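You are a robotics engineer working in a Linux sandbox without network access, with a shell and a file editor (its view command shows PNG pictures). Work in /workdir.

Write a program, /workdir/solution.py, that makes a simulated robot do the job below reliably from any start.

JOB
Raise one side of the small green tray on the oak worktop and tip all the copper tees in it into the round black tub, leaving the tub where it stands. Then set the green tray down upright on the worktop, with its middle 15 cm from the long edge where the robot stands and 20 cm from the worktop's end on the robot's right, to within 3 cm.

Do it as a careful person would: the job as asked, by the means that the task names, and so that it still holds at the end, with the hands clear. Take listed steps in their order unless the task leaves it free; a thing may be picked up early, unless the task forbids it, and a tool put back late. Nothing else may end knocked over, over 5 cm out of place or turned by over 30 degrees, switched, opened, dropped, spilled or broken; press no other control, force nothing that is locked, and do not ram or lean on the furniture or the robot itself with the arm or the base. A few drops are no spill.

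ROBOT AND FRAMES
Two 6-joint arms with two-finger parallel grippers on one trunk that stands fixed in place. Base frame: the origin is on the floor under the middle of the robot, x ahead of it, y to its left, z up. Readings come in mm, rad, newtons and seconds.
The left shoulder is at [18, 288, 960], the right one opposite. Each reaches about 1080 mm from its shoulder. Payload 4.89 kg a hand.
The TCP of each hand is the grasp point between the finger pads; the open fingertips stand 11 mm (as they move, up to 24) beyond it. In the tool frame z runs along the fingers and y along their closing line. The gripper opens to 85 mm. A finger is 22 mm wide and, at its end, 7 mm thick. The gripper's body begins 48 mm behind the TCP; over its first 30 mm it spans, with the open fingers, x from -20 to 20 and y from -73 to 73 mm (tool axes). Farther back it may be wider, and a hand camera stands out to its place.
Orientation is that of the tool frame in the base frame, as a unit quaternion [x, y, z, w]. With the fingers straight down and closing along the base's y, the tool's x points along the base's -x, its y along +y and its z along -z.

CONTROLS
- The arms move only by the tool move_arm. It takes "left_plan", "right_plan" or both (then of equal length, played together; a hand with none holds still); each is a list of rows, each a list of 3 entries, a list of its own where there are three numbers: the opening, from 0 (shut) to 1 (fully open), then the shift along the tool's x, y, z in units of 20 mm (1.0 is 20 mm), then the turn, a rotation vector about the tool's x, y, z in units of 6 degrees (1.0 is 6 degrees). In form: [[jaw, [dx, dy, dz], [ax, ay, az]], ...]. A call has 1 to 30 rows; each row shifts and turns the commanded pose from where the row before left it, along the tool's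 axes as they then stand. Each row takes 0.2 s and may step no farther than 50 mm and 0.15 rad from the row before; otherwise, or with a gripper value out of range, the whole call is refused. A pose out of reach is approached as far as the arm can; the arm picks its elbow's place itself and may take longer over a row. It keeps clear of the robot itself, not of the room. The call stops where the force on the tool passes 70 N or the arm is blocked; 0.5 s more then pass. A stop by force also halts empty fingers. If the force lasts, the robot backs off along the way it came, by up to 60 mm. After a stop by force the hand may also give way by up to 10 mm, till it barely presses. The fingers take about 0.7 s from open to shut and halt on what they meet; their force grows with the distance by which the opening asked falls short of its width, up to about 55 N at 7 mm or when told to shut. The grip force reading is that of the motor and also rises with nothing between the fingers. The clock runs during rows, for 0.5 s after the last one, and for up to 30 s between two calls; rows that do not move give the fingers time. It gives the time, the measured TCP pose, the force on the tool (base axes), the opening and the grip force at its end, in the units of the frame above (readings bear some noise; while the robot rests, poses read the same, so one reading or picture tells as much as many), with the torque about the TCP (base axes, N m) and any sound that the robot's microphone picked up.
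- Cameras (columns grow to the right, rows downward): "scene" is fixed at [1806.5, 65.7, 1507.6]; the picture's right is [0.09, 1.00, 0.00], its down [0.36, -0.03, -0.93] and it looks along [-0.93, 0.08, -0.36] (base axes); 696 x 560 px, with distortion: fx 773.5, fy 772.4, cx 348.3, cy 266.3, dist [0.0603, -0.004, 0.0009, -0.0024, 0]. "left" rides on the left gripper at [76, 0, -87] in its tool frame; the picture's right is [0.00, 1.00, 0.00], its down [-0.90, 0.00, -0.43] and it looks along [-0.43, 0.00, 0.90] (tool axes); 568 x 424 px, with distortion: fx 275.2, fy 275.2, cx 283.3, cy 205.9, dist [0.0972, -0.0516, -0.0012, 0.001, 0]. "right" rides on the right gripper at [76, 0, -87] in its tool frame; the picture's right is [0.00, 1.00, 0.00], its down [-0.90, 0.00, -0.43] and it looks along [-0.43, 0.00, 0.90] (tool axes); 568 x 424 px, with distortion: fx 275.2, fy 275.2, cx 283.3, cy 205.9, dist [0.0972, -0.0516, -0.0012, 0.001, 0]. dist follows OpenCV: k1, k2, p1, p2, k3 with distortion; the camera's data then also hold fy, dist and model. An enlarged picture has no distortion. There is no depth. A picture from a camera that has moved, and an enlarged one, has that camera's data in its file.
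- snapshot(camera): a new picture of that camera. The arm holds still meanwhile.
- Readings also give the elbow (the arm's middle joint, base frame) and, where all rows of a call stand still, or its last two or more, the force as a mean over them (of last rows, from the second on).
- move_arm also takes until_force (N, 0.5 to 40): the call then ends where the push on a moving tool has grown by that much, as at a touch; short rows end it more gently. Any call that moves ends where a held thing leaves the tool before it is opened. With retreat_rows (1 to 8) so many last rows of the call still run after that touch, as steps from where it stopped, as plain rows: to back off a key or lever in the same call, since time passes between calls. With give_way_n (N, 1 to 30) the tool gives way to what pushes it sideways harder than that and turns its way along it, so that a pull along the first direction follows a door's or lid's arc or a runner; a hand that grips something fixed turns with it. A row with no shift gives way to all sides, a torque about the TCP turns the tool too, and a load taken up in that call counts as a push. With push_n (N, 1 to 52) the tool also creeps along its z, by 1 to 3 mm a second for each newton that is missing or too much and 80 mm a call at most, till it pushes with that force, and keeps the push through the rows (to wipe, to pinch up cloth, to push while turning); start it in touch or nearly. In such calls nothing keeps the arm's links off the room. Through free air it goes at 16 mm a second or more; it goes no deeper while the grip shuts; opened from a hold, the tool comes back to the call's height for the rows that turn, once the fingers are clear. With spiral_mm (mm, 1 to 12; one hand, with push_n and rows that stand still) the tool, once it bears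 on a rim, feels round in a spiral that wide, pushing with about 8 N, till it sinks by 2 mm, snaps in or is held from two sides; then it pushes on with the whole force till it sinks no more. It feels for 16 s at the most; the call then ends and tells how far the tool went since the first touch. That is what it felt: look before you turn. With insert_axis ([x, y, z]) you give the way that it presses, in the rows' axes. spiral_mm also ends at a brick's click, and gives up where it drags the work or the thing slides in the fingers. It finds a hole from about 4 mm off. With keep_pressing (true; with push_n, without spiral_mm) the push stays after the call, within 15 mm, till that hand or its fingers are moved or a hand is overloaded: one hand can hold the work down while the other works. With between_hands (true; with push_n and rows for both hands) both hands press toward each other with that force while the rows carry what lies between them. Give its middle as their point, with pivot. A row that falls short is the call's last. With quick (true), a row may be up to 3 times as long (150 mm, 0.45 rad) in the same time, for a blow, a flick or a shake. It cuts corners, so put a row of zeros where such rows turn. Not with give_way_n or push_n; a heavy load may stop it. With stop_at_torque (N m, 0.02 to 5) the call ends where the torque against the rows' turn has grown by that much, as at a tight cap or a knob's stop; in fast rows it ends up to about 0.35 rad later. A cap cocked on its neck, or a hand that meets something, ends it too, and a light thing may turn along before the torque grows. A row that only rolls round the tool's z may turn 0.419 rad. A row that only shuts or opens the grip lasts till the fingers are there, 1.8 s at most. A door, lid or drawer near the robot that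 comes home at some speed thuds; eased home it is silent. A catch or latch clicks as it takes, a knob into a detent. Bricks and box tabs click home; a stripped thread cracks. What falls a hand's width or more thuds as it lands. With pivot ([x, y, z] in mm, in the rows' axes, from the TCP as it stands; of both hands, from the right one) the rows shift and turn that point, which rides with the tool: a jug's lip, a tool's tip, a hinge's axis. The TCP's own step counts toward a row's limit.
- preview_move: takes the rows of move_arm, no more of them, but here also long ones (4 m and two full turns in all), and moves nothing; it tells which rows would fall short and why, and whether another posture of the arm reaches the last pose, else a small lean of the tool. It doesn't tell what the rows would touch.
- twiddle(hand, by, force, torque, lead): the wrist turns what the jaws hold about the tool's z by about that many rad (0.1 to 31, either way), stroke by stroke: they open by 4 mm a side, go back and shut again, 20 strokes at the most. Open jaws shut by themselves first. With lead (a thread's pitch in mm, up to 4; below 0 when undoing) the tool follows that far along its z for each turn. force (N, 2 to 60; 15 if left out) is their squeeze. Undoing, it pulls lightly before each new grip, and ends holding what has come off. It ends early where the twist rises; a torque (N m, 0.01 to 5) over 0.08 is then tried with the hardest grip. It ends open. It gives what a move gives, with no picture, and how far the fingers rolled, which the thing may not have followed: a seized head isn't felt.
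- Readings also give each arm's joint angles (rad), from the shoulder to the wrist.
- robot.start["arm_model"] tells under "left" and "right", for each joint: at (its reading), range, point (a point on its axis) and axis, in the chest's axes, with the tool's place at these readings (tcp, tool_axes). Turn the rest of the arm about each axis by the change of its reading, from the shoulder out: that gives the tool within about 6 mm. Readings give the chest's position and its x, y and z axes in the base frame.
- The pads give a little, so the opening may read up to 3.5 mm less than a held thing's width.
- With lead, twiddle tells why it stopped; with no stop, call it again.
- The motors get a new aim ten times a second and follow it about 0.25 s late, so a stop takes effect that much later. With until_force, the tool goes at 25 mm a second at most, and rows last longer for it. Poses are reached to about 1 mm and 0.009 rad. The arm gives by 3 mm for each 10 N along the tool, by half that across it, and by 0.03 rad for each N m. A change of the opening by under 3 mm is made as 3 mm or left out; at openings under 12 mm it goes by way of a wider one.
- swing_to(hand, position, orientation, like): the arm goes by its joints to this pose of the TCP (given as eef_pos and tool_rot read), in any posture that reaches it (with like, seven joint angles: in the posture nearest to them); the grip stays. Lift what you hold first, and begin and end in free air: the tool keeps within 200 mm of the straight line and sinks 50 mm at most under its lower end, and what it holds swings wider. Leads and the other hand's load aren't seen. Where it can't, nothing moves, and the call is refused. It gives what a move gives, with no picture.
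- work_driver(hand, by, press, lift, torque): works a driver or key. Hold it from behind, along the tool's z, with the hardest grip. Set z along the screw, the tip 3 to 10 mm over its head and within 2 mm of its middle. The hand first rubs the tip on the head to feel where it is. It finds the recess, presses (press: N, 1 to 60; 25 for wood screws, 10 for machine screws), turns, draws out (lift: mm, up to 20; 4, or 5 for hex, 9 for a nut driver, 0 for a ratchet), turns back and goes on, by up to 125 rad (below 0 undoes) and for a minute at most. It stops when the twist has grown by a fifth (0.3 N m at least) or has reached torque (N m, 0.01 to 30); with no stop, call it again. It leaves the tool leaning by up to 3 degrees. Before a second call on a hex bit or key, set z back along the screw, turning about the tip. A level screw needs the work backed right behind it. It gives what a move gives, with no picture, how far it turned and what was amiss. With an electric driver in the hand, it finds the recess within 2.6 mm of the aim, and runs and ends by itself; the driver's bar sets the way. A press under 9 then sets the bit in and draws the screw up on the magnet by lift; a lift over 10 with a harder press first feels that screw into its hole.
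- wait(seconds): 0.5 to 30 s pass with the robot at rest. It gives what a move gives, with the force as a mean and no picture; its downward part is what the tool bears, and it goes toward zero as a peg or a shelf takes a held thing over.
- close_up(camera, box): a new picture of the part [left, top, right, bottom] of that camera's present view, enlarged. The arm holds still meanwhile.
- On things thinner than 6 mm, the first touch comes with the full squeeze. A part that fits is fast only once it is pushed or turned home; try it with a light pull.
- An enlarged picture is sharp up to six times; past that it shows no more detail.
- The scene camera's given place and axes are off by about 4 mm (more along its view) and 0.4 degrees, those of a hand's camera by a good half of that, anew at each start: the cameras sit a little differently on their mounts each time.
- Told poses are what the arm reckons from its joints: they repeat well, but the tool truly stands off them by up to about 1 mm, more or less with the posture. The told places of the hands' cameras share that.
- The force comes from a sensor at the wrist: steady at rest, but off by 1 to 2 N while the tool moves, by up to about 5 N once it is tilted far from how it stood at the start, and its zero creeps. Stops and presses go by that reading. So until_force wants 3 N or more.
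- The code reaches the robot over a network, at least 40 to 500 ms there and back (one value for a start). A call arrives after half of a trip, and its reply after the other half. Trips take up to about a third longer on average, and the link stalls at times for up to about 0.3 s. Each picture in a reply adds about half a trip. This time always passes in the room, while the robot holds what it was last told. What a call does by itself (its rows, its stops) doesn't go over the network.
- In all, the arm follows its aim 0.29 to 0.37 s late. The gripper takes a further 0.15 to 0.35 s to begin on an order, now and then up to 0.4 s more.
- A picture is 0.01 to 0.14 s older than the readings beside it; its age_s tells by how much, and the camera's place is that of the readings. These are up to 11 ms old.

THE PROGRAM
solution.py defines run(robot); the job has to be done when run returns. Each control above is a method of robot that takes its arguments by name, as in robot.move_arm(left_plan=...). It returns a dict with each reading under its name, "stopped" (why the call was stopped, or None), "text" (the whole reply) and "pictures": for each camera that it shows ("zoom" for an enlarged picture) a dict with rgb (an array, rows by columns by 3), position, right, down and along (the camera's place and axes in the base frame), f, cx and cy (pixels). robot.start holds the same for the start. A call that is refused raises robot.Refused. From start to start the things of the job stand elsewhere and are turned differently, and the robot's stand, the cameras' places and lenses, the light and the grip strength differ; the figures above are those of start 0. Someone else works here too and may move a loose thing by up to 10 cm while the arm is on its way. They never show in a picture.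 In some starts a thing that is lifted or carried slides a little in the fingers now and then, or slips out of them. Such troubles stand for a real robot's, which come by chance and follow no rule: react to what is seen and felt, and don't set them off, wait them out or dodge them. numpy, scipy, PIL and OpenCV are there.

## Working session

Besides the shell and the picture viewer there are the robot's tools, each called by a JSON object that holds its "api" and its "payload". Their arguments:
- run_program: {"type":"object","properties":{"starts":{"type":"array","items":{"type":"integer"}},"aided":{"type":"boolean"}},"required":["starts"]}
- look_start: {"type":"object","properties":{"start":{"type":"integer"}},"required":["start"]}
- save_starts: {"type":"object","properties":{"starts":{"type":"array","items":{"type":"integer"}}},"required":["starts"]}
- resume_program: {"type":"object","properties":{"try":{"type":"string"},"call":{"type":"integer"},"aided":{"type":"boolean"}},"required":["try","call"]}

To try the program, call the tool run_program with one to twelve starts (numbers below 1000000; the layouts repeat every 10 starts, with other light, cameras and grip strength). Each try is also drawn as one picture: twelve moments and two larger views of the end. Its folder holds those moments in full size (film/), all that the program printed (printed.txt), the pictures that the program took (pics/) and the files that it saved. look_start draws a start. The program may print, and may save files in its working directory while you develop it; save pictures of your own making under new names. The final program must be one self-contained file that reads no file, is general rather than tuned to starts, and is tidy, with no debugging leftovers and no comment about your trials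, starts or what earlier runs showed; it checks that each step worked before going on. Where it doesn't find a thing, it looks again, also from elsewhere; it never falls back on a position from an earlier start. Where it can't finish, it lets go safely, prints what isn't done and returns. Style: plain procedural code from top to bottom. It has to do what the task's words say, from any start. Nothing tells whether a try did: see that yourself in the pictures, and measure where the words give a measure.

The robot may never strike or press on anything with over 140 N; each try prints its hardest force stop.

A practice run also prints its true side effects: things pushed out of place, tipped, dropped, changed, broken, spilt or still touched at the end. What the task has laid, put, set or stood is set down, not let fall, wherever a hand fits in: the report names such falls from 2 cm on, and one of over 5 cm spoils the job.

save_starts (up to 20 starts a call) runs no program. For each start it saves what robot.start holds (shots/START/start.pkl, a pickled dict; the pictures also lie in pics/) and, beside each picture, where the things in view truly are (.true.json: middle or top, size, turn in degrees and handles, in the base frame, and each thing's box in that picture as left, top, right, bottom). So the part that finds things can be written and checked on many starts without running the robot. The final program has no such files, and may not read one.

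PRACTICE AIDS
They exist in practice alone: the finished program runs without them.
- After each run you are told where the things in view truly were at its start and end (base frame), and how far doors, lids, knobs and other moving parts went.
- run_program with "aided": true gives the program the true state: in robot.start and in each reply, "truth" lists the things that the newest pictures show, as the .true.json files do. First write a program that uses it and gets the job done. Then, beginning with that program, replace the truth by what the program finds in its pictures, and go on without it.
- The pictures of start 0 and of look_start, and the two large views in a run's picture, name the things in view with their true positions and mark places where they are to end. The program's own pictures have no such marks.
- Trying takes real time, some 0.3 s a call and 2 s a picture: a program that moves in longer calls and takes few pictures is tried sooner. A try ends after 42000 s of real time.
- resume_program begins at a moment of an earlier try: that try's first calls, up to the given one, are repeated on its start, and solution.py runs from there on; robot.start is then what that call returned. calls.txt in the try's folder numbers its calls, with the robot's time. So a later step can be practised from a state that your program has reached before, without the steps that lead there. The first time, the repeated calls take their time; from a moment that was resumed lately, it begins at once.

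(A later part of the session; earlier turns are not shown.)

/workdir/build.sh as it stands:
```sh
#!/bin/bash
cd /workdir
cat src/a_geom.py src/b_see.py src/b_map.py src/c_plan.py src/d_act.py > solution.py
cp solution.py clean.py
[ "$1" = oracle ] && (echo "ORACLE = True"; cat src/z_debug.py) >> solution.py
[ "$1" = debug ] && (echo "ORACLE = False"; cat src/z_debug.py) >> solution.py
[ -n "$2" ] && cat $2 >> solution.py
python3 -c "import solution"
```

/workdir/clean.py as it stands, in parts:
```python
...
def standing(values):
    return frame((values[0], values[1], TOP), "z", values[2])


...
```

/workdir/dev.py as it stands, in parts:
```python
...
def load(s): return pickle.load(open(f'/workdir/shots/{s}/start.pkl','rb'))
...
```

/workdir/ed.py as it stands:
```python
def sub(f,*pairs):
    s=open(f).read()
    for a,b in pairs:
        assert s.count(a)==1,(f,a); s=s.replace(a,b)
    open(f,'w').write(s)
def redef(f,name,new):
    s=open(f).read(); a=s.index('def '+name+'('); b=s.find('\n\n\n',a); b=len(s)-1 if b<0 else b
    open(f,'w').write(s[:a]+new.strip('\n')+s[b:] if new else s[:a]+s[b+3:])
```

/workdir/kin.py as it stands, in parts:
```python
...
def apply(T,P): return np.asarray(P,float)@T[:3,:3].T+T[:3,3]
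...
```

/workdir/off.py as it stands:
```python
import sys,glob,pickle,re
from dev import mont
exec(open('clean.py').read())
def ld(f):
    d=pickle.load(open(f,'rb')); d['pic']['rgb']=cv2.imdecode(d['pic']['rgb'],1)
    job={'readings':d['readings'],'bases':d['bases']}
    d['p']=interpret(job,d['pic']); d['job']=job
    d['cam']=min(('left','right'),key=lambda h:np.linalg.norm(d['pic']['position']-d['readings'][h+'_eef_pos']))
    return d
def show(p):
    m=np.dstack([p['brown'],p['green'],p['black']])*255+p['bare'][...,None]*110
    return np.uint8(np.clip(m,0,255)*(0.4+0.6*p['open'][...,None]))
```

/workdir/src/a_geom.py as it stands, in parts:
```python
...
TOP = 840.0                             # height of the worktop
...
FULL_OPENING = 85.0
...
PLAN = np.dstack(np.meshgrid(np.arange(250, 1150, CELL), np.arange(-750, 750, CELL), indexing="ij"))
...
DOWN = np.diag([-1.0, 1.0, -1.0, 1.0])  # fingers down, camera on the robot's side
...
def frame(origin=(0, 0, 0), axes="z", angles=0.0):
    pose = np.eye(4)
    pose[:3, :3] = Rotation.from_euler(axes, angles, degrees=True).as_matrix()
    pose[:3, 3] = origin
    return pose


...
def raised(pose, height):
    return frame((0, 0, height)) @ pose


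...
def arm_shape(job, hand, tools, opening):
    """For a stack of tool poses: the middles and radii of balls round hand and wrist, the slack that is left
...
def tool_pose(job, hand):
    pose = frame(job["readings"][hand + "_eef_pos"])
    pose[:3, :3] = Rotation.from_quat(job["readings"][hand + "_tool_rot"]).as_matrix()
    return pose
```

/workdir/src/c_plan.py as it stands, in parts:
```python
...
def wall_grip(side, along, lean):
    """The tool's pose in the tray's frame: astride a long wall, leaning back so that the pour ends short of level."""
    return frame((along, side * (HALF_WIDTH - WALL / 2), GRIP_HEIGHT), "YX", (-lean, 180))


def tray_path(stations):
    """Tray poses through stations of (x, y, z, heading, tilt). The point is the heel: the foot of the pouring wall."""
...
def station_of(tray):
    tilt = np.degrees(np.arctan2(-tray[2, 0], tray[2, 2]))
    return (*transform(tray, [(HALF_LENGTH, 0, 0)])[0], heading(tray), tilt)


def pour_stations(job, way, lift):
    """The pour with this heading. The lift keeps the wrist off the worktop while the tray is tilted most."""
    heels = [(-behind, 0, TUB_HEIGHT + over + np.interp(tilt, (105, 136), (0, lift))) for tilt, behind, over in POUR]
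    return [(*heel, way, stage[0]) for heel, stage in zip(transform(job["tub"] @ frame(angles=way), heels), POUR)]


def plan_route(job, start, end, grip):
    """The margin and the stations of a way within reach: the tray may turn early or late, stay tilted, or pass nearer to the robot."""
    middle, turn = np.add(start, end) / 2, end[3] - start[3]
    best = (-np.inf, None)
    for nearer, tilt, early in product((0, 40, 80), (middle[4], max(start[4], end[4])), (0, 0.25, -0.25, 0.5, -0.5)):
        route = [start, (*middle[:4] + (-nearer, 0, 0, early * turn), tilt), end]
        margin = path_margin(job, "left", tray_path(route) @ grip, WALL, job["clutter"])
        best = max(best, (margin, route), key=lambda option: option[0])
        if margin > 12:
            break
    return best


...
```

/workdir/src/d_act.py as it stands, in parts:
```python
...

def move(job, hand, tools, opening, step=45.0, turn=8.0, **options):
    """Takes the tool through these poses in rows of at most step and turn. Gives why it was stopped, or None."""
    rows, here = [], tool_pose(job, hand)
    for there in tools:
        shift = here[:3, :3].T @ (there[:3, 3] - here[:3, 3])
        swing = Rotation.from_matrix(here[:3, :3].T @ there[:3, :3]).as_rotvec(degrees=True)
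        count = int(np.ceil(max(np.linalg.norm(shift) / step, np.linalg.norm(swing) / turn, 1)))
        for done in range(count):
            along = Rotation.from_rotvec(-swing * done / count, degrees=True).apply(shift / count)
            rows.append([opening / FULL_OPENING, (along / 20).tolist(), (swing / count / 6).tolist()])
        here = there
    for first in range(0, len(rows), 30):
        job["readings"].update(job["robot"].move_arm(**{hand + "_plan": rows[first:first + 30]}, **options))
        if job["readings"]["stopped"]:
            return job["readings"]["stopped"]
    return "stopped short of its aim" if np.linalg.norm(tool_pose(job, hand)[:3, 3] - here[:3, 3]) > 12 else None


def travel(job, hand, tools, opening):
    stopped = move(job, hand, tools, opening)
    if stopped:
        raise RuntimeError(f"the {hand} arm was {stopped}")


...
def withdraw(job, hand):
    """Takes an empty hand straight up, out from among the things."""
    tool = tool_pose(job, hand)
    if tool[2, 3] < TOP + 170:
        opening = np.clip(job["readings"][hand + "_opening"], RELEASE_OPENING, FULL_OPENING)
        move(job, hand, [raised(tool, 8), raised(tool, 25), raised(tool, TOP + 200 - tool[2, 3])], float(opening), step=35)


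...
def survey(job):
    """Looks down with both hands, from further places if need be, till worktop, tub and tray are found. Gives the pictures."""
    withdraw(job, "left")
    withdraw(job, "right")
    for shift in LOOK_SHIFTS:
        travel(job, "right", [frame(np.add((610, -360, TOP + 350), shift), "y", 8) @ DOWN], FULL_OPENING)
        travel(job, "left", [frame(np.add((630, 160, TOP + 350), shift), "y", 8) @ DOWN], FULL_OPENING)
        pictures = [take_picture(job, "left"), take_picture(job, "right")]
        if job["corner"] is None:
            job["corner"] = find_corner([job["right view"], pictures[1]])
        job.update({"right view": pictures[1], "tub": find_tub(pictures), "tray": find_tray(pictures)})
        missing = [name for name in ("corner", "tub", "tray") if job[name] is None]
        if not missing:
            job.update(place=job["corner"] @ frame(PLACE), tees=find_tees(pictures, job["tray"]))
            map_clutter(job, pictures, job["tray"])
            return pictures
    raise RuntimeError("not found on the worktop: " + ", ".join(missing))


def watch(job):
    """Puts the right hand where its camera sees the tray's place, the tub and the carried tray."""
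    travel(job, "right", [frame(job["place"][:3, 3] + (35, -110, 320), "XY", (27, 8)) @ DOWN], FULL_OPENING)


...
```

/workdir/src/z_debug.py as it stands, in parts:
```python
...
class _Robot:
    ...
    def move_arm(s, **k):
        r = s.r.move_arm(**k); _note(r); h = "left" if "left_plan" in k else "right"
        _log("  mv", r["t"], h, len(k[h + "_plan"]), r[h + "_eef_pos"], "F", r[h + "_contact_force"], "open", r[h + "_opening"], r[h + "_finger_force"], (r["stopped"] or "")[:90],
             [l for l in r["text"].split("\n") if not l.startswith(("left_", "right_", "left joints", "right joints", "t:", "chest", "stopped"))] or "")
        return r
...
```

{"api": "run_program", "payload": {"starts": [40,41,42,43,44,45,46,47,48,49], "aided": true}}

```text
start 40: the program ran to its end; ended at 82 s after 39 calls; force stops 0; side effects: none; picture: runs/010_start40/film.png
truly, at the start (base frame, mm): tees tray middle [709.0, 250.0, 860.0], turned 90.0 degrees; mixing tub middle [696.0, -29.0, 878.0], turned 79.0 degrees; copper tee middle [668.0, 214.0, 852.0], turned 86.0 degrees; copper tee middle [706.0, 217.0, 852.0], turned 90.0 degrees; copper tee middle [670.0, 268.0, 852.0], turned 91.0 degrees; copper tee middle [709.0, 271.0, 852.0], turned 90.0 degrees; oak worktop top [830.0, 150.0, 840.0], turned 90.0 degrees
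truly, at the end (base frame, mm): tees tray middle [675.0, -250.0, 860.0], turned -90.0 degrees; mixing tub middle [694.0, -25.0, 878.0], turned 77.0 degrees; copper tee middle [646.0, 11.0, 853.0], turned -126.0 degrees; copper tee middle [700.0, 38.0, 872.0], turned 172.0 degrees; copper tee middle [665.0, -33.0, 861.0], turned 27.0 degrees; copper tee middle [700.0, 29.0, 853.0], turned 131.0 degrees; oak worktop top [830.0, 150.0, 840.0], turned 90.0 degrees; try square middle [730.0, -340.0, 846.0], turned 90.0 degrees; hand extractor switch middle [914.0, 260.0, 914.0], turned to -0.0 degrees (shut 0.0, open 40.0)
truly, parts that move: hand extractor switch turns from 0 (shut) to 40 (open) degrees: -0 at the start, -0 to -0 on the way, -0 at the end; seam puller knob turns from 0 (shut) to 360 (open) degrees: 0 at the start, 0 to 0 on the way, 0 at the end; sealant gun trigger turns from 0 (shut) to 22 (open) degrees: -0 at the start, -0 to -0 on the way, -0 at the end
The tees are tipped into the tub and the tray stands at its place.

start 41: the program ran to its end; ended at 101 s after 50 calls; force stops 0; side effects: none; picture: runs/010_start41/film.png
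truly, at the start (base frame, mm): tees tray middle [576.0, 300.0, 860.0], turned 90.0 degrees; mixing tub middle [600.0, 65.0, 878.0], turned 89.0 degrees; copper tee middle [535.0, 264.0, 852.0], turned 86.0 degrees; copper tee middle [573.0, 267.0, 852.0], turned 90.0 degrees; copper tee middle [537.0, 318.0, 852.0], turned 91.0 degrees; copper tee middle [576.0, 321.0, 852.0], turned 90.0 degrees; oak worktop top [780.0, 200.0, 840.0], turned 90.0 degrees
truly, at the end (base frame, mm): tees tray middle [630.0, -201.0, 860.0], turned -100.0 degrees; mixing tub middle [592.0, 66.0, 878.0], turned 87.0 degrees; copper tee middle [525.0, 56.0, 861.0], turned -75.0 degrees; copper tee middle [560.0, 121.0, 860.0], turned 36.0 degrees; copper tee middle [575.0, 42.0, 861.0], turned 49.0 degrees; copper tee middle [572.0, 88.0, 862.0], turned 134.0 degrees; oak worktop top [780.0, 200.0, 840.0], turned 90.0 degrees; try square middle [630.0, -304.0, 846.0], turned 90.0 degrees; hand extractor switch middle [864.0, 310.0, 914.0], turned to -0.0 degrees (shut 0.0, open 40.0); fresh sealant cartridge middle [736.0, -4.0, 864.0], turned 90.0 degrees; loaded sealant cartridge middle [856.0, 46.0, 868.0], turned 90.0 degrees
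truly, parts that move: hand extractor switch turns from 0 (shut) to 40 (open) degrees: -0 at the start, -0 to -0 on the way, -0 at the end; sealant gun trigger turns from 0 (shut) to 22 (open) degrees: -0 at the start, -0 to -0 on the way, -0 at the end
The tees are tipped into the tub and the tray stands at its place.

start 42: the program ran to its end; ended at 80 s after 38 calls; force stops 0; side effects: none; picture: runs/010_start42/film.png
truly, at the start (base frame, mm): tees tray middle [620.0, 221.0, 860.0], turned 90.0 degrees; mixing tub middle [572.0, -16.0, 878.0], turned -128.0 degrees; copper tee middle [579.0, 185.0, 852.0], turned 86.0 degrees; copper tee middle [617.0, 188.0, 852.0], turned 90.0 degrees; copper tee middle [581.0, 239.0, 852.0], turned 91.0 degrees; copper tee middle [620.0, 242.0, 852.0], turned 90.0 degrees; oak worktop top [780.0, 150.0, 840.0], turned 90.0 degrees
truly, at the end (base frame, mm): tees tray middle [631.0, -251.0, 860.0], turned 90.0 degrees; mixing tub middle [562.0, -13.0, 878.0], turned -126.0 degrees; copper tee middle [538.0, 6.0, 853.0], turned 53.0 degrees; copper tee middle [514.0, 33.0, 860.0], turned -135.0 degrees; copper tee middle [539.0, -63.0, 853.0], turned 85.0 degrees; copper tee middle [511.0, -27.0, 866.0], turned 19.0 degrees; oak worktop top [780.0, 150.0, 840.0], turned 90.0 degrees; try square middle [641.0, -369.0, 846.0], turned 90.0 degrees; hand extractor switch middle [864.0, 260.0, 914.0], turned to -0.0 degrees (shut 0.0, open 40.0); fresh sealant cartridge middle [780.0, -83.0, 864.0], turned 90.0 degrees; hand extractor middle [928.0, 371.0, 871.0], turned 90.0 degrees
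truly, parts that move: hand extractor switch turns from 0 (shut) to 40 (open) degrees: -0 at the start, -0 to -0 on the way, -0 at the end; sealant gun trigger turns from 0 (shut) to 22 (open) degrees: -0 at the start, -0 to -0 on the way, -0 at the end
The tees are tipped into the tub and the tray stands at its place.

start 43: the program ran to its end; ended at 112 s after 65 calls; force stops 0; side effects: none; picture: runs/010_start43/film.png
truly, at the start (base frame, mm): tees tray middle [670.0, 150.0, 860.0], turned 90.0 degrees; mixing tub middle [648.0, -71.0, 878.0], turned -70.0 degrees; copper tee middle [629.0, 114.0, 852.0], turned 86.0 degrees; copper tee middle [667.0, 117.0, 852.0], turned 90.0 degrees; copper tee middle [631.0, 168.0, 852.0], turned 91.0 degrees; copper tee middle [670.0, 171.0, 852.0], turned 90.0 degrees; oak worktop top [830.0, 100.0, 840.0], turned 90.0 degrees
truly, at the end (base frame, mm): tees tray middle [678.0, -304.0, 860.0], turned 90.0 degrees; mixing tub middle [644.0, -71.0, 878.0], turned -70.0 degrees; copper tee middle [662.0, -33.0, 853.0], turned -84.0 degrees; copper tee middle [622.0, -51.0, 853.0], turned -155.0 degrees; copper tee middle [607.0, -24.0, 860.0], turned -163.0 degrees; copper tee middle [622.0, -91.0, 853.0], turned 164.0 degrees; oak worktop top [830.0, 100.0, 840.0], turned 90.0 degrees; try square middle [691.0, -440.0, 846.0], turned 90.0 degrees; hand extractor switch middle [914.0, 210.0, 914.0], turned to -0.0 degrees (shut 0.0, open 40.0); fresh sealant cartridge middle [830.0, -154.0, 864.0], turned 90.0 degrees
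truly, parts that move: hand extractor switch turns from 0 (shut) to 40 (open) degrees: -0 at the start, -0 to -0 on the way, -0 at the end; sealant gun trigger turns from 0 (shut) to 22 (open) degrees: -0 at the start, -0 to -0 on the way, -0 at the end
The tees are tipped into the tub and the tray stands at its place.

start 44: the program ran to its end; ended at 88 s after 50 calls; force stops 0; side effects: none; picture: runs/010_start44/film.png
truly, at the start (base frame, mm): tees tray middle [584.0, 250.0, 860.0], turned 90.0 degrees; mixing tub middle [583.0, -23.0, 878.0], turned 7.0 degrees; copper tee middle [543.0, 214.0, 852.0], turned 86.0 degrees; copper tee middle [581.0, 218.0, 852.0], turned 90.0 degrees; copper tee middle [545.0, 268.0, 852.0], turned 91.0 degrees; copper tee middle [584.0, 271.0, 852.0], turned 90.0 degrees; oak worktop top [780.0, 150.0, 840.0], turned 90.0 degrees
truly, at the end (base frame, mm): tees tray middle [629.0, -256.0, 860.0], turned -85.0 degrees; mixing tub middle [578.0, -25.0, 878.0], turned 6.0 degrees; copper tee middle [527.0, -37.0, 853.0], turned 73.0 degrees; copper tee middle [573.0, 28.0, 853.0], turned 167.0 degrees; copper tee middle [550.0, -57.0, 861.0], turned 27.0 degrees; copper tee middle [543.0, 10.0, 860.0], turned -67.0 degrees; oak worktop top [780.0, 150.0, 840.0], turned 90.0 degrees; try square middle [640.0, -353.0, 846.0], turned 90.0 degrees; hand extractor switch middle [864.0, 260.0, 914.0], turned to -0.0 degrees (shut 0.0, open 40.0); fresh sealant cartridge middle [744.0, -54.0, 864.0], turned 90.0 degrees; hand extractor middle [928.0, 371.0, 871.0], turned 90.0 degrees; loaded sealant cartridge middle [864.0, -4.0, 868.0], turned 90.0 degrees
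truly, parts that move: hand extractor switch turns from 0 (shut) to 40 (open) degrees: -0 at the start, -0 to -0 on the way, -0 at the end; sealant gun trigger turns from 0 (shut) to 22 (open) degrees: -0 at the start, -0 to -0 on the way, -0 at the end; seam puller knob turns from 0 (shut) to 360 (open) degrees: 0 at the start, 0 to 0 on the way, 0 at the end
The tees are tipped into the tub and the tray stands at its place.

start 45: the program ran to its end; ended at 71 s after 36 calls; force stops 0; side effects: none; picture: runs/010_start45/film.png
truly, at the start (base frame, mm): tees tray middle [670.0, 240.0, 860.0], turned 90.0 degrees; mixing tub middle [616.0, -14.0, 878.0], turned 76.0 degrees; copper tee middle [629.0, 204.0, 852.0], turned 86.0 degrees; copper tee middle [667.0, 207.0, 852.0], turned 90.0 degrees; copper tee middle [631.0, 258.0, 852.0], turned 91.0 degrees; copper tee middle [670.0, 261.0, 852.0], turned 90.0 degrees; oak worktop top [830.0, 100.0, 840.0], turned 90.0 degrees
truly, at the end (base frame, mm): tees tray middle [677.0, -301.0, 860.0], turned -90.0 degrees; mixing tub middle [613.0, -15.0, 878.0], turned 76.0 degrees; copper tee middle [557.0, -10.0, 853.0], turned -80.0 degrees; copper tee middle [591.0, 41.0, 862.0], turned -161.0 degrees; copper tee middle [583.0, -41.0, 860.0], turned -77.0 degrees; copper tee middle [583.0, 7.0, 863.0], turned 157.0 degrees; oak worktop top [830.0, 100.0, 840.0], turned 90.0 degrees; try square middle [691.0, -350.0, 846.0], turned 90.0 degrees; hand extractor switch middle [914.0, 210.0, 914.0], turned to -0.0 degrees (shut 0.0, open 40.0)
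truly, parts that move: hand extractor switch turns from 0 (shut) to 40 (open) degrees: -0 at the start, -0 to -0 on the way, -0 at the end; seam puller knob turns from 0 (shut) to 360 (open) degrees: 0 at the start, 0 to 0 on the way, 0 at the end; sealant gun trigger turns from 0 (shut) to 22 (open) degrees: -0 at the start, -0 to -0 on the way, -0 at the end
Stopped: the left arm was stopped short of its aim.
Not done: tipping the tees into the tub, and setting the tray at its place.

start 46: the program ran to its end; ended at 84 s after 38 calls; force stops 0; side effects: none; picture: runs/010_start46/film.png
truly, at the start (base frame, mm): tees tray middle [656.0, 250.0, 860.0], turned 90.0 degrees; mixing tub middle [593.0, 12.0, 878.0], turned -82.0 degrees; copper tee middle [615.0, 214.0, 852.0], turned 86.0 degrees; copper tee middle [653.0, 218.0, 852.0], turned 90.0 degrees; copper tee middle [617.0, 268.0, 852.0], turned 91.0 degrees; copper tee middle [656.0, 271.0, 852.0], turned 90.0 degrees; oak worktop top [780.0, 150.0, 840.0], turned 90.0 degrees
truly, at the end (base frame, mm): tees tray middle [631.0, -249.0, 860.0], turned -100.0 degrees; mixing tub middle [591.0, 12.0, 878.0], turned -81.0 degrees; copper tee middle [530.0, 35.0, 860.0], turned -107.0 degrees; copper tee middle [579.0, 68.0, 853.0], turned -163.0 degrees; copper tee middle [540.0, -15.0, 862.0], turned -32.0 degrees; copper tee middle [571.0, 30.0, 853.0], turned -21.0 degrees; oak worktop top [780.0, 150.0, 840.0], turned 90.0 degrees; try square middle [677.0, -340.0, 846.0], turned 90.0 degrees; hand extractor switch middle [864.0, 260.0, 914.0], turned to -0.0 degrees (shut 0.0, open 40.0); hand extractor middle [928.0, 371.0, 871.0], turned 90.0 degrees
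truly, parts that move: hand extractor switch turns from 0 (shut) to 40 (open) degrees: -0 at the start, -0 to -0 on the way, -0 at the end; seam puller knob turns from 0 (shut) to 360 (open) degrees: 0 at the start, 0 to 0 on the way, 0 at the end; sealant gun trigger turns from 0 (shut) to 22 (open) degrees: -0 at the start, -0 to -0 on the way, -0 at the end
The tees are tipped into the tub and the tray stands at its place.

start 47: the program ran to its end; ended at 79 s after 39 calls; force stops 0; side effects: none; picture: runs/010_start47/film.png
truly, at the start (base frame, mm): tees tray middle [620.0, 198.0, 860.0], turned 90.0 degrees; mixing tub middle [598.0, -32.0, 878.0], turned -82.0 degrees; copper tee middle [579.0, 162.0, 852.0], turned 86.0 degrees; copper tee middle [617.0, 166.0, 852.0], turned 90.0 degrees; copper tee middle [581.0, 216.0, 852.0], turned 91.0 degrees; copper tee middle [620.0, 219.0, 852.0], turned 90.0 degrees; oak worktop top [780.0, 150.0, 840.0], turned 90.0 degrees
truly, at the end (base frame, mm): tees tray middle [634.0, -250.0, 860.0], turned 90.0 degrees; mixing tub middle [594.0, -29.0, 878.0], turned -82.0 degrees; copper tee middle [597.0, 34.0, 860.0], turned -174.0 degrees; copper tee middle [555.0, -73.0, 861.0], turned -6.0 degrees; copper tee middle [553.0, -5.0, 853.0], turned 178.0 degrees; copper tee middle [599.0, -33.0, 853.0], turned -82.0 degrees; oak worktop top [780.0, 150.0, 840.0], turned 90.0 degrees; try square middle [641.0, -392.0, 846.0], turned 90.0 degrees; hand extractor switch middle [864.0, 260.0, 914.0], turned to -0.0 degrees (shut 0.0, open 40.0); fresh sealant cartridge middle [780.0, -106.0, 864.0], turned 90.0 degrees; hand extractor middle [928.0, 371.0, 871.0], turned 90.0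 degrees
truly, parts that move: hand extractor switch turns from 0 (shut) to 40 (open) degrees: -0 at the start, -0 to -0 on the way, -0 at the end; sealant gun trigger turns from 0 (shut) to 22 (open) degrees: -0 at the start, -0 to -0 on the way, -0 at the end
The tees are tipped into the tub and the tray stands at its place.

start 48: the program ran to its end; ended at 94 s after 50 calls; force stops 0; side effects: none; picture: runs/010_start48/film.png
truly, at the start (base frame, mm): tees tray middle [580.0, 300.0, 860.0], turned 90.0 degrees; mixing tub middle [581.0, 6.0, 878.0], turned -81.0 degrees; copper tee middle [539.0, 264.0, 852.0], turned 86.0 degrees; copper tee middle [577.0, 268.0, 852.0], turned 90.0 degrees; copper tee middle [541.0, 318.0, 852.0], turned 91.0 degrees; copper tee middle [580.0, 321.0, 852.0], turned 90.0 degrees; oak worktop top [780.0, 200.0, 840.0], turned 90.0 degrees; fresh sealant cartridge middle [740.0, -4.0, 864.0], turned 90.0 degrees
truly, at the end (base frame, mm): tees tray middle [620.0, -211.0, 860.0], turned 90.0 degrees; mixing tub middle [575.0, 10.0, 878.0], turned -80.0 degrees; copper tee middle [574.0, 64.0, 853.0], turned -24.0 degrees; copper tee middle [546.0, 5.0, 866.0], turned -4.0 degrees; copper tee middle [541.0, 38.0, 861.0], turned -166.0 degrees; copper tee middle [519.0, -15.0, 853.0], turned 156.0 degrees; oak worktop top [780.0, 200.0, 840.0], turned 90.0 degrees; try square middle [635.0, -301.0, 846.0], turned 90.0 degrees; hand extractor switch middle [864.0, 310.0, 914.0], turned to -0.0 degrees (shut 0.0, open 40.0); fresh sealant cartridge middle [740.0, -4.0, 864.0], turned 90.0 degrees; loaded sealant cartridge middle [860.0, 46.0, 868.0], turned 90.0 degrees
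truly, parts that move: hand extractor switch turns from 0 (shut) to 40 (open) degrees: -0 at the start, -0 to -0 on the way, -0 at the end; sealant gun trigger turns from 0 (shut) to 22 (open) degrees: -0 at the start, -0 to -0 on the way, -0 at the end; seam puller knob turns from 0 (shut) to 360 (open) degrees: 0 at the start, 0 to 0 on the way, 0 at the end
The tees are tipped into the tub and the tray stands at its place.

start 49: the program ran to its end; ended at 82 s after 38 calls; force stops 0; side effects: none; picture: runs/010_start49/film.png
truly, at the start (base frame, mm): tees tray middle [620.0, 216.0, 860.0], turned 90.0 degrees; mixing tub middle [589.0, -8.0, 878.0], turned 147.0 degrees; copper tee middle [579.0, 180.0, 852.0], turned 86.0 degrees; copper tee middle [617.0, 183.0, 852.0], turned 90.0 degrees; copper tee middle [581.0, 234.0, 852.0], turned 91.0 degrees; copper tee middle [620.0, 237.0, 852.0], turned 90.0 degrees; oak worktop top [780.0, 150.0, 840.0], turned 90.0 degrees; try square middle [641.0, -374.0, 846.0], turned 90.0 degrees
truly, at the end (base frame, mm): tees tray middle [625.0, -251.0, 860.0], turned -95.0 degrees; mixing tub middle [584.0, -7.0, 878.0], turned 148.0 degrees; copper tee middle [539.0, 1.0, 861.0], turned -57.0 degrees; copper tee middle [579.0, -4.0, 860.0], turned 85.0 degrees; copper tee middle [532.0, -36.0, 853.0], turned 121.0 degrees; copper tee middle [568.0, 56.0, 861.0], turned -137.0 degrees; oak worktop top [780.0, 150.0, 840.0], turned 90.0 degrees; try square middle [641.0, -374.0, 846.0], turned 90.0 degrees; hand extractor switch middle [864.0, 260.0, 914.0], turned to -0.0 degrees (shut 0.0, open 40.0); fresh sealant cartridge middle [780.0, -88.0, 864.0], turned 90.0 degrees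; hand extractor middle [928.0, 371.0, 871.0], turned 90.0 degrees
truly, parts that move: hand extractor switch turns from 0 (shut) to 40 (open) degrees: -0 at the start, -0 to -0 on the way, -0 at the end; sealant gun trigger turns from 0 (shut) to 22 (open) degrees: -0 at the start, -0 to -0 on the way, -0 at the end
The tees are tipped into the tub and the tray stands at its place.
```

```bash
cd /workdir && tail -8 runs/010_start45/log.txt | cut -c1-330; echo; grep -v "plan_p\|^  mv" runs/010_start43/log.txt | cut -c1-150 | head -42; echo; grep -h "out of reach\|leant\|blocked\|left the tool\|slip" runs/010_start*/log.txt | cut -c1-260
```

```text
check_grip [ -2.1 -63.4  44.2] lean 31.0 centre [ 676.6 -299.4  891.2] tilt 0.8 ([677.0, -301.0, 892.0], -89.0, 3)
  mv 60.1 left 2 [612.3, -297.2, 894.3] F [0.7, -1.1, -1.1] open 2.3 33.7  
  mv 62.3 left 14 [613.2, -297.8, 887.4] F [1.0, -0.9, -0.1] open 2.3 33.8 stopped in row 7 (left hand): the force on the tool changed by as much as was asked; the c 
  mv 63.7 left 1 [613.2, -297.7, 887.1] F [0.6, -0.4, -0.3] open 12.7 0.0  
== set_down None
  mv 65.8 left 6 [613.4, -298.1, 1039.9] F [1.2, -0.7, -1.2] open 12.7 0.1  
  mv 67.4 right 4 [615.8, -361.9, 1189.6] F [23.2, -5.3, -3.4] open 85.2 0.0  
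  mv 70.7 left 12 [640.7, 159.3, 1195.5] F [0.8, -0.7, 0.1] open 85.2 0.0  

find_corner (528.0 -503.4 840.0 h-0.1)
   fit black 3 (648.6 -72.0 840.0 h-360.0) 0.67
find_tub 3 (648.6 -72.0 840.0 h-360.0) ([648.0, -71.0, 878.0], -70.0, 0)
   fit green 3 (673.0 152.5 840.0 h-89.9) 0.88
find_tray 3 (673.0 152.5 840.0 h-89.9) ([670.0, 150.0, 860.0], 90.0, 0)
   copper 4527
   copper 0
find_tees 3936
find_bar [[768.0, -372.0], [768.0, -502.0]] ([691.0, -440.0, 846.0], 90.0, 0)
plan_grip (673.0 152.5 840.0 h-89.9) [-5.   63.75 31.  ] lean 47 dt 2.3
   fit green 6 (669.4 151.1 840.0 h-89.8) 0.98
   fit black 6 (647.6 -69.0 840.0 h-360.0) 0.52
find_tub 6 (647.6 -69.0 840.0 h-360.0) ([648.0, -71.0, 878.0], -70.0, 0)
   fit green 8 (669.9 151.3 840.0 h-89.8) 0.95
   fit black 8 (648.4 -68.2 840.0 h-360.0) 0.41
find_tub 8 (648.4 -68.2 840.0 h-360.0) ([648.0, -71.0, 878.0], -70.0, 0)
== pick_up True
   fit green 10 (718.0 -84.0 1004.9 h-189.7) 0.92
check_grip [-4.5 63.3 31.1] lean 47.3 centre [ 702.8  -81.3 1017.6] tilt 50.5 ([702.0, -81.0, 1016.0], -9.0, 50)
   fit black 10 (647.6 -72.9 840.0 h-360.0) 0.59
find_tub 10 (647.6 -72.9 840.0 h-360.0) ([648.0, -71.0, 878.0], -70.0, 0)
   fit green 12 (713.8 -96.8 1005.3 h-200.0) 0.94
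check_grip [-3.4 63.3 31.5] lean 46.7 centre [ 699.4  -91.6 1018.3] tilt 49.7 ([698.0, -91.0, 1016.0], -20.0, 50)
   fit black 12 (643.3 -73.2 840.0 h-360.0) 0.63
find_tub 12 (643.3 -73.2 840.0 h-360.0) ([644.0, -71.0, 878.0], -70.0, 0)
   copper 0
== pour True
== set_down None
   fit green 14 (668.7 150.9 936.2 h-89.8) 0.98
check_grip [-4.1 63.3 34.3] lean 45.7 centre [668.8 151.2 956.2] tilt 1.0 ([668.0, 150.0, 960.0], 90.0, 0)
   fit green 16 (669.8 149.4 871.3 h-89.6) 0.92
check_grip [-4.7 63.3 35.5] lean 44.9 centre [669.7 149.6 891.3] tilt 0.8 ([669.0, 149.0, 895.0], 90.0, 1)
== set_down None
   fit black 18 (644.3 -71.7 840.0 h-360.0) 0.68
find_tub 18 (644.3 -71.7 840.0 h-360.0) ([644.0, -71.0, 878.0], -70.0, 0)
   fit green 18 (673.0 152.9 840.0 h-89.9) 0.88
find_tray 18 (673.0 152.9 840.0 h-89.9) ([670.0, 151.0, 860.0], 90.0, 0)
   copper 0
   copper 0
find_tees 0
find_bar [[770.0, -374.0], [770.0, -502.0]] ([691.0, -440.0, 846.0], 90.0, 0)
plan_grip (673.0 152.9 840.0 h-89.9) [-5.   63.75 31.  ] lean 47 dt 0.8

  mv 51.6 left 30 [687.4, -186.4, 1026.1] F [-0.2, 0.0, -1.2] open 2.3 48.0  ['left hand out of reach, approached as far as the arm can: row 12 (row 12: joint 3 at its end (1 is at the shoulder); short by 4.0 mm and 0.105 rad)']
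  mv 52.6 left 5 [686.3, -187.8, 1024.0] F [0.1, 0.0, -0.9] open 2.3 48.7  ['left hand out of reach, approached as far as the arm can: row 1 (row 1: joint 3 at its end (1 is at the shoulder); short by 9.0 mm and 0.052 rad)']
```

```bash
cd /workdir && for s in 40 41 42 44 45 46 47 48 49; do echo "-- $s"; grep -h "check_grip\|None (" runs/010_start$s/log.txt | cut -c1-130; done
```

```text
-- 40
check_grip [ -0.9 -63.8  29.2] lean 46.3 centre [ 721.6  -75.3 1022.5] tilt 49.0 ([722.0, -75.0, 1019.0], 120.0, 50)
check_grip [  0.1 -63.8  28.5] lean 45.8 centre [ 721.8  -74.4 1018.3] tilt 49.3 ([722.0, -75.0, 1014.0], 119.0, 51)
check_grip [  2.1 -63.8  31.9] lean 45.9 centre [ 676.1 -245.7  956.7] tilt 0.2 ([676.0, -250.0, 957.0], -90.0, 1)
check_grip [  0.7 -63.8  34.2] lean 44.3 centre [ 676.2 -249.1  890. ] tilt 1.8 ([676.0, -252.0, 892.0], -90.0, 1)
-- 41
check_grip [ -0.4 -63.7  30. ] lean 47.4 centre [ 648.4   37.7 1021.4] tilt 49.9 ([648.0, 38.0, 1017.0], 150.0, 50)
check_grip [  0.4 -63.7  29.3] lean 47.4 centre [ 648.1   37.8 1018. ] tilt 50.0 ([648.0, 39.0, 1013.0], 150.0, 50)
check_grip [ -2.3 -63.7  29.5] lean 50.9 centre [ 631.2 -199.4  959. ] tilt 3.4 ([631.0, -202.0, 957.0], -100.0, 1)
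check_grip [ -3.3 -63.7  28.3] lean 52.8 centre [ 631.1 -198.8  893.2] tilt 1.9 ([631.0, -200.0, 890.0], -100.0, 4)
-- 42
check_grip [-18.3  64.5  44.5] lean 46.7 centre [624.9 -26.3 997.4] tilt 49.6 ([626.0, -27.0, 998.0], -10.0, 49)
check_grip [-18.1  64.5  44.2] lean 46.7 centre [ 621.9  -27.4 1017. ] tilt 49.8 ([623.0, -28.0, 1018.0], -10.0, 49)
check_grip [-14.5  64.5  47.6] lean 44.4 centre [ 629.8 -247.6  957.2] tilt 2.0 ([631.0, -249.0, 959.0], 90.0, 0)
check_grip [-13.5  64.5  50.5] lean 42.0 centre [ 630.6 -250.5  889.7] tilt 2.4 ([632.0, -252.0, 894.0], 90.0, 2)
-- 44
check_grip [ -5.9 -63.3  35.9] lean 47.1 centre [ 636.5  -43.9 1013.3] tilt 49.8 ([636.0, -44.0, 1013.0], 160.0, 50)
check_grip [-12.7 -63.3  38.7] lean 42.7 centre [ 630.1  -40.4 1011.3] tilt 45.7 ([629.0, -41.0, 1010.0], 160.0, 45)
check_grip [-10.8 -63.3  41.4] lean 39.7 centre [ 629.4 -254.6  956.1] tilt 2.9 ([630.0, -257.0, 958.0], -85.0, 0)
check_grip [-11.5 -63.3  42.1] lean 40.0 centre [ 629.5 -256.   891.6] tilt 0.2 ([630.0, -257.0, 894.0], -85.0, 2)
-- 45
check_grip [ -2.  -63.4  34.9] lean 39.2 centre [ 663.8  -33.  1013.2] tilt 49.2 ([666.0, -34.0, 1011.0], 160.0, 49)
check_grip [ -5.7 -63.4  36.7] lean 35.5 centre [ 660.9  -29.3 1012.3] tilt 46.3 ([663.0, -31.0, 1010.0], 160.0, 46)
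check_grip [ -2.  -63.4  43.2] lean 31.8 centre [ 677.  -298.5  952.8] tilt 3.8 ([677.0, -300.0, 953.0], -90.0, 1)
check_grip [ -2.1 -63.4  44.2] lean 31.0 centre [ 676.6 -299.4  891.2] tilt 0.8 ([677.0, -301.0, 892.0], -89.0, 3)
-- 46
find_tub 6 None ([593.0, 12.0, 878.0], -82.0, 0)
find_tub 8 None ([593.0, 12.0, 878.0], -82.0, 0)
check_grip [ -5.9 -64.2  31.4] lean 47.6 centre [ 641.3   -5.7 1017.7] tilt 50.1 ([643.0, -5.0, 1018.0], 159.0, 49)
check_grip [ -5.3 -64.2  30.8] lean 47.5 centre [ 641.9   -5.6 1018.1] tilt 49.7 ([644.0, -5.0, 1019.0], 160.0, 49)
check_grip [ -1.5 -64.2  37.7] lean 41.5 centre [ 630.9 -249.3  954.3] tilt 6.4 ([631.0, -249.0, 956.0], -100.0, 4)
check_grip [ -2.7 -64.2  39.1] lean 41.5 centre [ 630.7 -251.7  890.4] tilt 0.3 ([631.0, -251.0, 893.0], -100.0, 3)
-- 47
check_grip [-5.3 63.8 32.7] lean 47.0 centre [ 646.2  -59.6 1015. ] tilt 49.7 ([645.0, -59.0, 1017.0], -29.0, 50)
check_grip [-5.1 63.8 33.4] lean 47.0 centre [ 644.5  -59.  1017.1] tilt 50.1 ([643.0, -58.0, 1019.0], -30.0, 50)
check_grip [-0.  63.8 32.8] lean 42.9 centre [ 633.5 -246.   960.2] tilt 4.3 ([633.0, -249.0, 963.0], 90.0, 0)
check_grip [-2.6 63.8 37.2] lean 42.8 centre [ 633.5 -252.7  887.3] tilt 0.1 ([634.0, -253.0, 894.0], 90.0, 4)
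-- 48
check_grip [-1.8 64.  25.1] lean 47.5 centre [ 629.2   -2.9 1023. ] tilt 50.4 ([631.0, -4.0, 1017.0], -10.0, 50)
check_grip [-1.6 64.  25.3] lean 47.4 centre [ 630.9   -5.1 1018.3] tilt 49.9 ([633.0, -6.0, 1012.0], -10.0, 50)
check_grip [-1.7 64.  25.9] lean 46.7 centre [ 618.5 -209.6  959.1] tilt 0.8 ([619.0, -212.0, 956.0], 90.0, 0)
check_grip [-1.5 64.  29.3] lean 43.2 centre [ 618.9 -209.   889.7] tilt 3.7 ([619.0, -212.0, 888.0], 90.0, 0)
-- 49
check_grip [ -8.9 -64.4  24.7] lean 46.7 centre [ 632.4  -24.4 1018.5] tilt 50.0 ([638.0, -25.0, 1015.0], 159.0, 50)
check_grip [ -3.7 -64.4  29.3] lean 47.0 centre [ 646.2  -30.2 1018.8] tilt 50.3 ([646.0, -29.0, 1014.0], 160.0, 50)
check_grip [ -3.3 -64.4  33.5] lean 44.7 centre [ 626.8 -249.5  953.9] tilt 2.4 ([626.0, -253.0, 957.0], -95.0, 0)
check_grip [ -4.7 -64.4  35.3] lean 44.6 centre [ 626.1 -250.6  890.7] tilt 0.4 ([625.0, -253.0, 894.0], -95.0, 2)
```

```bash
cd /workdir && cat > v2.py <<'E'
exec(open("off.py").read())
from dev import load
B={'left':np.array([60,420,960.]),'right':np.array([60,-420,960.])}
def gap(L,R,ol=13,orr=85):
    job={'bases':B}; a,ra,_,_=arm_shape(job,'left',np.array(L),ol); b,rb,_,_=arm_shape(job,'right',np.array(R),orr)
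    return (np.linalg.norm(a[:,None,:,None]-b[None,:,None],axis=-1)-ra[:,None]-rb).min().round()
def lerp(A,C):
    w=Rotation.from_matrix(A[:3,:3].T@C[:3,:3]).as_rotvec(); o=[]
    for t in np.linspace(0,1,15):
        T=A.copy(); T[:3,3]+=t*(C-A)[:3,3]; T[:3,:3]=A[:3,:3]@Rotation.from_rotvec(t*w).as_matrix(); o.append(T)
    return o
SR=frame((610,-360,1190),'y',8)@DOWN; SL=frame((630,160,1190),'y',8)@DOWN
L=frame((613.4,-298,1040),'z',-90)@frame(axes='YX',angles=(-31,180)); print('start 45 gap',gap([L],[SR]))
for off,tilt in (((35,-110,320),27),((35,-150,330),31),((35,-170,330),33)):
    W=frame(np.add((680,-300,840),off),'XY',(tilt,8))@DOWN; g=[]
    for side in (1,-1):
        for way in (-135,-90,-45):
            for al,le in ((-5,47),(20,45),(-5,20)):
                T=frame((680,-318,840),'z',way)@wall_grip(side,al,le); g.append(gap([raised(T,z) for z in (0,60,120)]+lerp(raised(T,120),SL),[W]))
    print(off,min(g),np.median(g))
g=[]
for s in range(40):
    st=load(s); job={'readings':st}; l,r=tool_pose(job,'left'),tool_pose(job,'right'); g.append((gap(lerp(l,SL),[r],85),gap([SL],lerp(r,SR),85),gap([l],[r],85)))
print(np.min(g,0))
d=ld('runs/010_start43/p12.pkl'); job=dict(d['job'],clutter=[(np.full(PLAN.shape[:2],999.),840)],tub=standing((644,-71,0))); grip=d['grip']
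st=pour_stations(job,-200,0)[0]
for way in (-90,-100,-110,-80):
    end=station_of(frame((678,-303,940),'z',way)); m,rt=plan_route(job,st,end,grip); print(way,m,np.round(rt[1]-np.add(st,end)/2),arm_shape(job,'left',tray_path(rt)@grip,2.5)[2].round())
E
python3 v2.py; grep "plan_place" runs/010_start43/log.txt | sed -n '14p'
```

```text
start 45 gap -11.0
(35, -110, 320) 26.0 73.0
(35, -150, 330) 52.0 104.0
(35, -170, 330) 61.0 118.5
[112. 187. 112.]
-90 -13.144764567992297 [-80.   0.   0.  55.  25.] [ 39.  32.  25.  19.  13.   7.   3.  -1.  -5.  -8. -10. -12. -13. -13.
 -13. -12. -11. -10.  -8.  -5.  -1.   4.   9.  14.  18.  22.  26.  29.
  31.  33.  33.  32.  30.]
-100 -13.279104328257972 [-80.   0.   0.  50.  25.] [ 39.  32.  25.  18.  13.   7.   2.  -2.  -5.  -8. -10. -12. -13. -13.
 -13. -12. -11. -10.  -7.  -5.  -3.  -0.   2.   3.   5.   6.   7.   6.
   5.   4.   1.]
-110 -31.44606288523505 [-80.   0.   0.  45.   0.] [ 39.  25.  12.   1.  -9. -17. -23. -26. -28. -27. -24. -19. -11.  -2.
  10.  24.  40.  57.  48.  39.  30.  21.  11.   1. -10. -20. -31.]
-80 -12.706296384342863 [-80.   0.   0.  60.  25.] [ 39.  32.  25.  18.  12.   7.   2.  -2.  -6.  -8. -10. -12. -13. -13.
 -12. -11. -10.  -8.  -5.  -3.   0.   7.  14.  21.  28.  35.  41.  46.
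  45.  44.  42.  40.  37.  34.]
   plan_place 0.0 (678.2 -303.5 840.0 h-90.0) dt 0.1
```

```bash
cd /workdir && cat > /tmp/e7.py <<'E'
import sys; sys.path.insert(0,'/workdir')
from ed import *
sub('src/c_plan.py',
('''    best = (-np.inf, None)
    for nearer, tilt, early in product((0, 40, 80), (middle[4], max(start[4], end[4])), (0, 0.25, -0.25, 0.5, -0.5)):
        route = [start, (*middle[:4] + (-nearer, 0, 0, early * turn), tilt), end]
''','''    best = (-np.inf, None)
    for nearer, tilt, early in product((0, 0.05, 0.1, 0.16, 0.23), (middle[4], max(start[4], end[4])), (0, 0.25, -0.25, 0.5, -0.5)):
        x, y = middle[:2] + nearer * (job["bases"]["left"][:2] - middle[:2])
        route = [start, (x, y, middle[2], middle[3] + early * turn, tilt), end]
'''))
redef('src/d_act.py','move','''
def move(job, hand, tools, opening, step=45.0, turn=8.0, **options):
    """Takes the tool through these poses in rows of at most step and turn. Gives why it was stopped, or None."""
    rows, aims, here = [], [], tool_pose(job, hand)
    for there in tools:
        shift = here[:3, :3].T @ (there[:3, 3] - here[:3, 3])
        swing = Rotation.from_matrix(here[:3, :3].T @ there[:3, :3]).as_rotvec(degrees=True)
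        count = int(np.ceil(max(np.linalg.norm(shift) / step, np.linalg.norm(swing) / turn, 1)))
        for done in range(count):
            along = Rotation.from_rotvec(-swing * done / count, degrees=True).apply(shift / count)
            rows.append([opening / FULL_OPENING, (along / 20).tolist(), (swing / count / 6).tolist()])
        aims.extend(np.linspace(here[:3, 3], there[:3, 3], count + 1)[1:])
        here = there
    for first in range(0, len(rows), 30):
        job["readings"].update(job["robot"].move_arm(**{hand + "_plan": rows[first:first + 30]}, **options))
        if job["readings"]["stopped"]:
            return job["readings"]["stopped"]
        if np.linalg.norm(tool_pose(job, hand)[:3, 3] - aims[:first + 30][-1]) > 15:
            return "stopped short of its aim"
    return None
''')
sub('src/d_act.py',
('''        travel(job, "right", [frame(np.add((610, -360, TOP + 350), shift), "y", 8) @ DOWN], FULL_OPENING)
        travel(job, "left", [frame(np.add((630, 160, TOP + 350), shift), "y", 8) @ DOWN], FULL_OPENING)
''','''        for hand, lookout in (("left", (630, 160, TOP + 350)), ("right", (610, -360, TOP + 350))):
            travel(job, hand, [frame(np.add(lookout, shift), "y", 8) @ DOWN], FULL_OPENING)
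'''),
('(35, -110, 320), "XY", (27, 8)','(35, -150, 330), "XY", (31, 8)'),
('if tool[2, 3] < TOP + 170:','if tool[2, 3] < TOP + 150:'),('TOP + 200 - tool','TOP + 160 - tool'))
E
python3 /tmp/e7.py && ./build.sh debug && python3 v2.py | grep "^-[0-9]" | cut -c1-70
```

```text
-90 23.489364926695544 [-98. 104.   0.  28.  25.] [39. 36. 34. 33. 31.
-100 0.7201343040912889 [-60.  65.   0.  50.  25.] [39. 33. 28. 23. 18
-110 -31.44606288523505 [-30.  32.   0.  45.  25.] [ 39.  31.  23.  16
-80 28.460925795319895 [-99. 104.   0.  30.  25.] [39. 36. 33. 31. 30.
```

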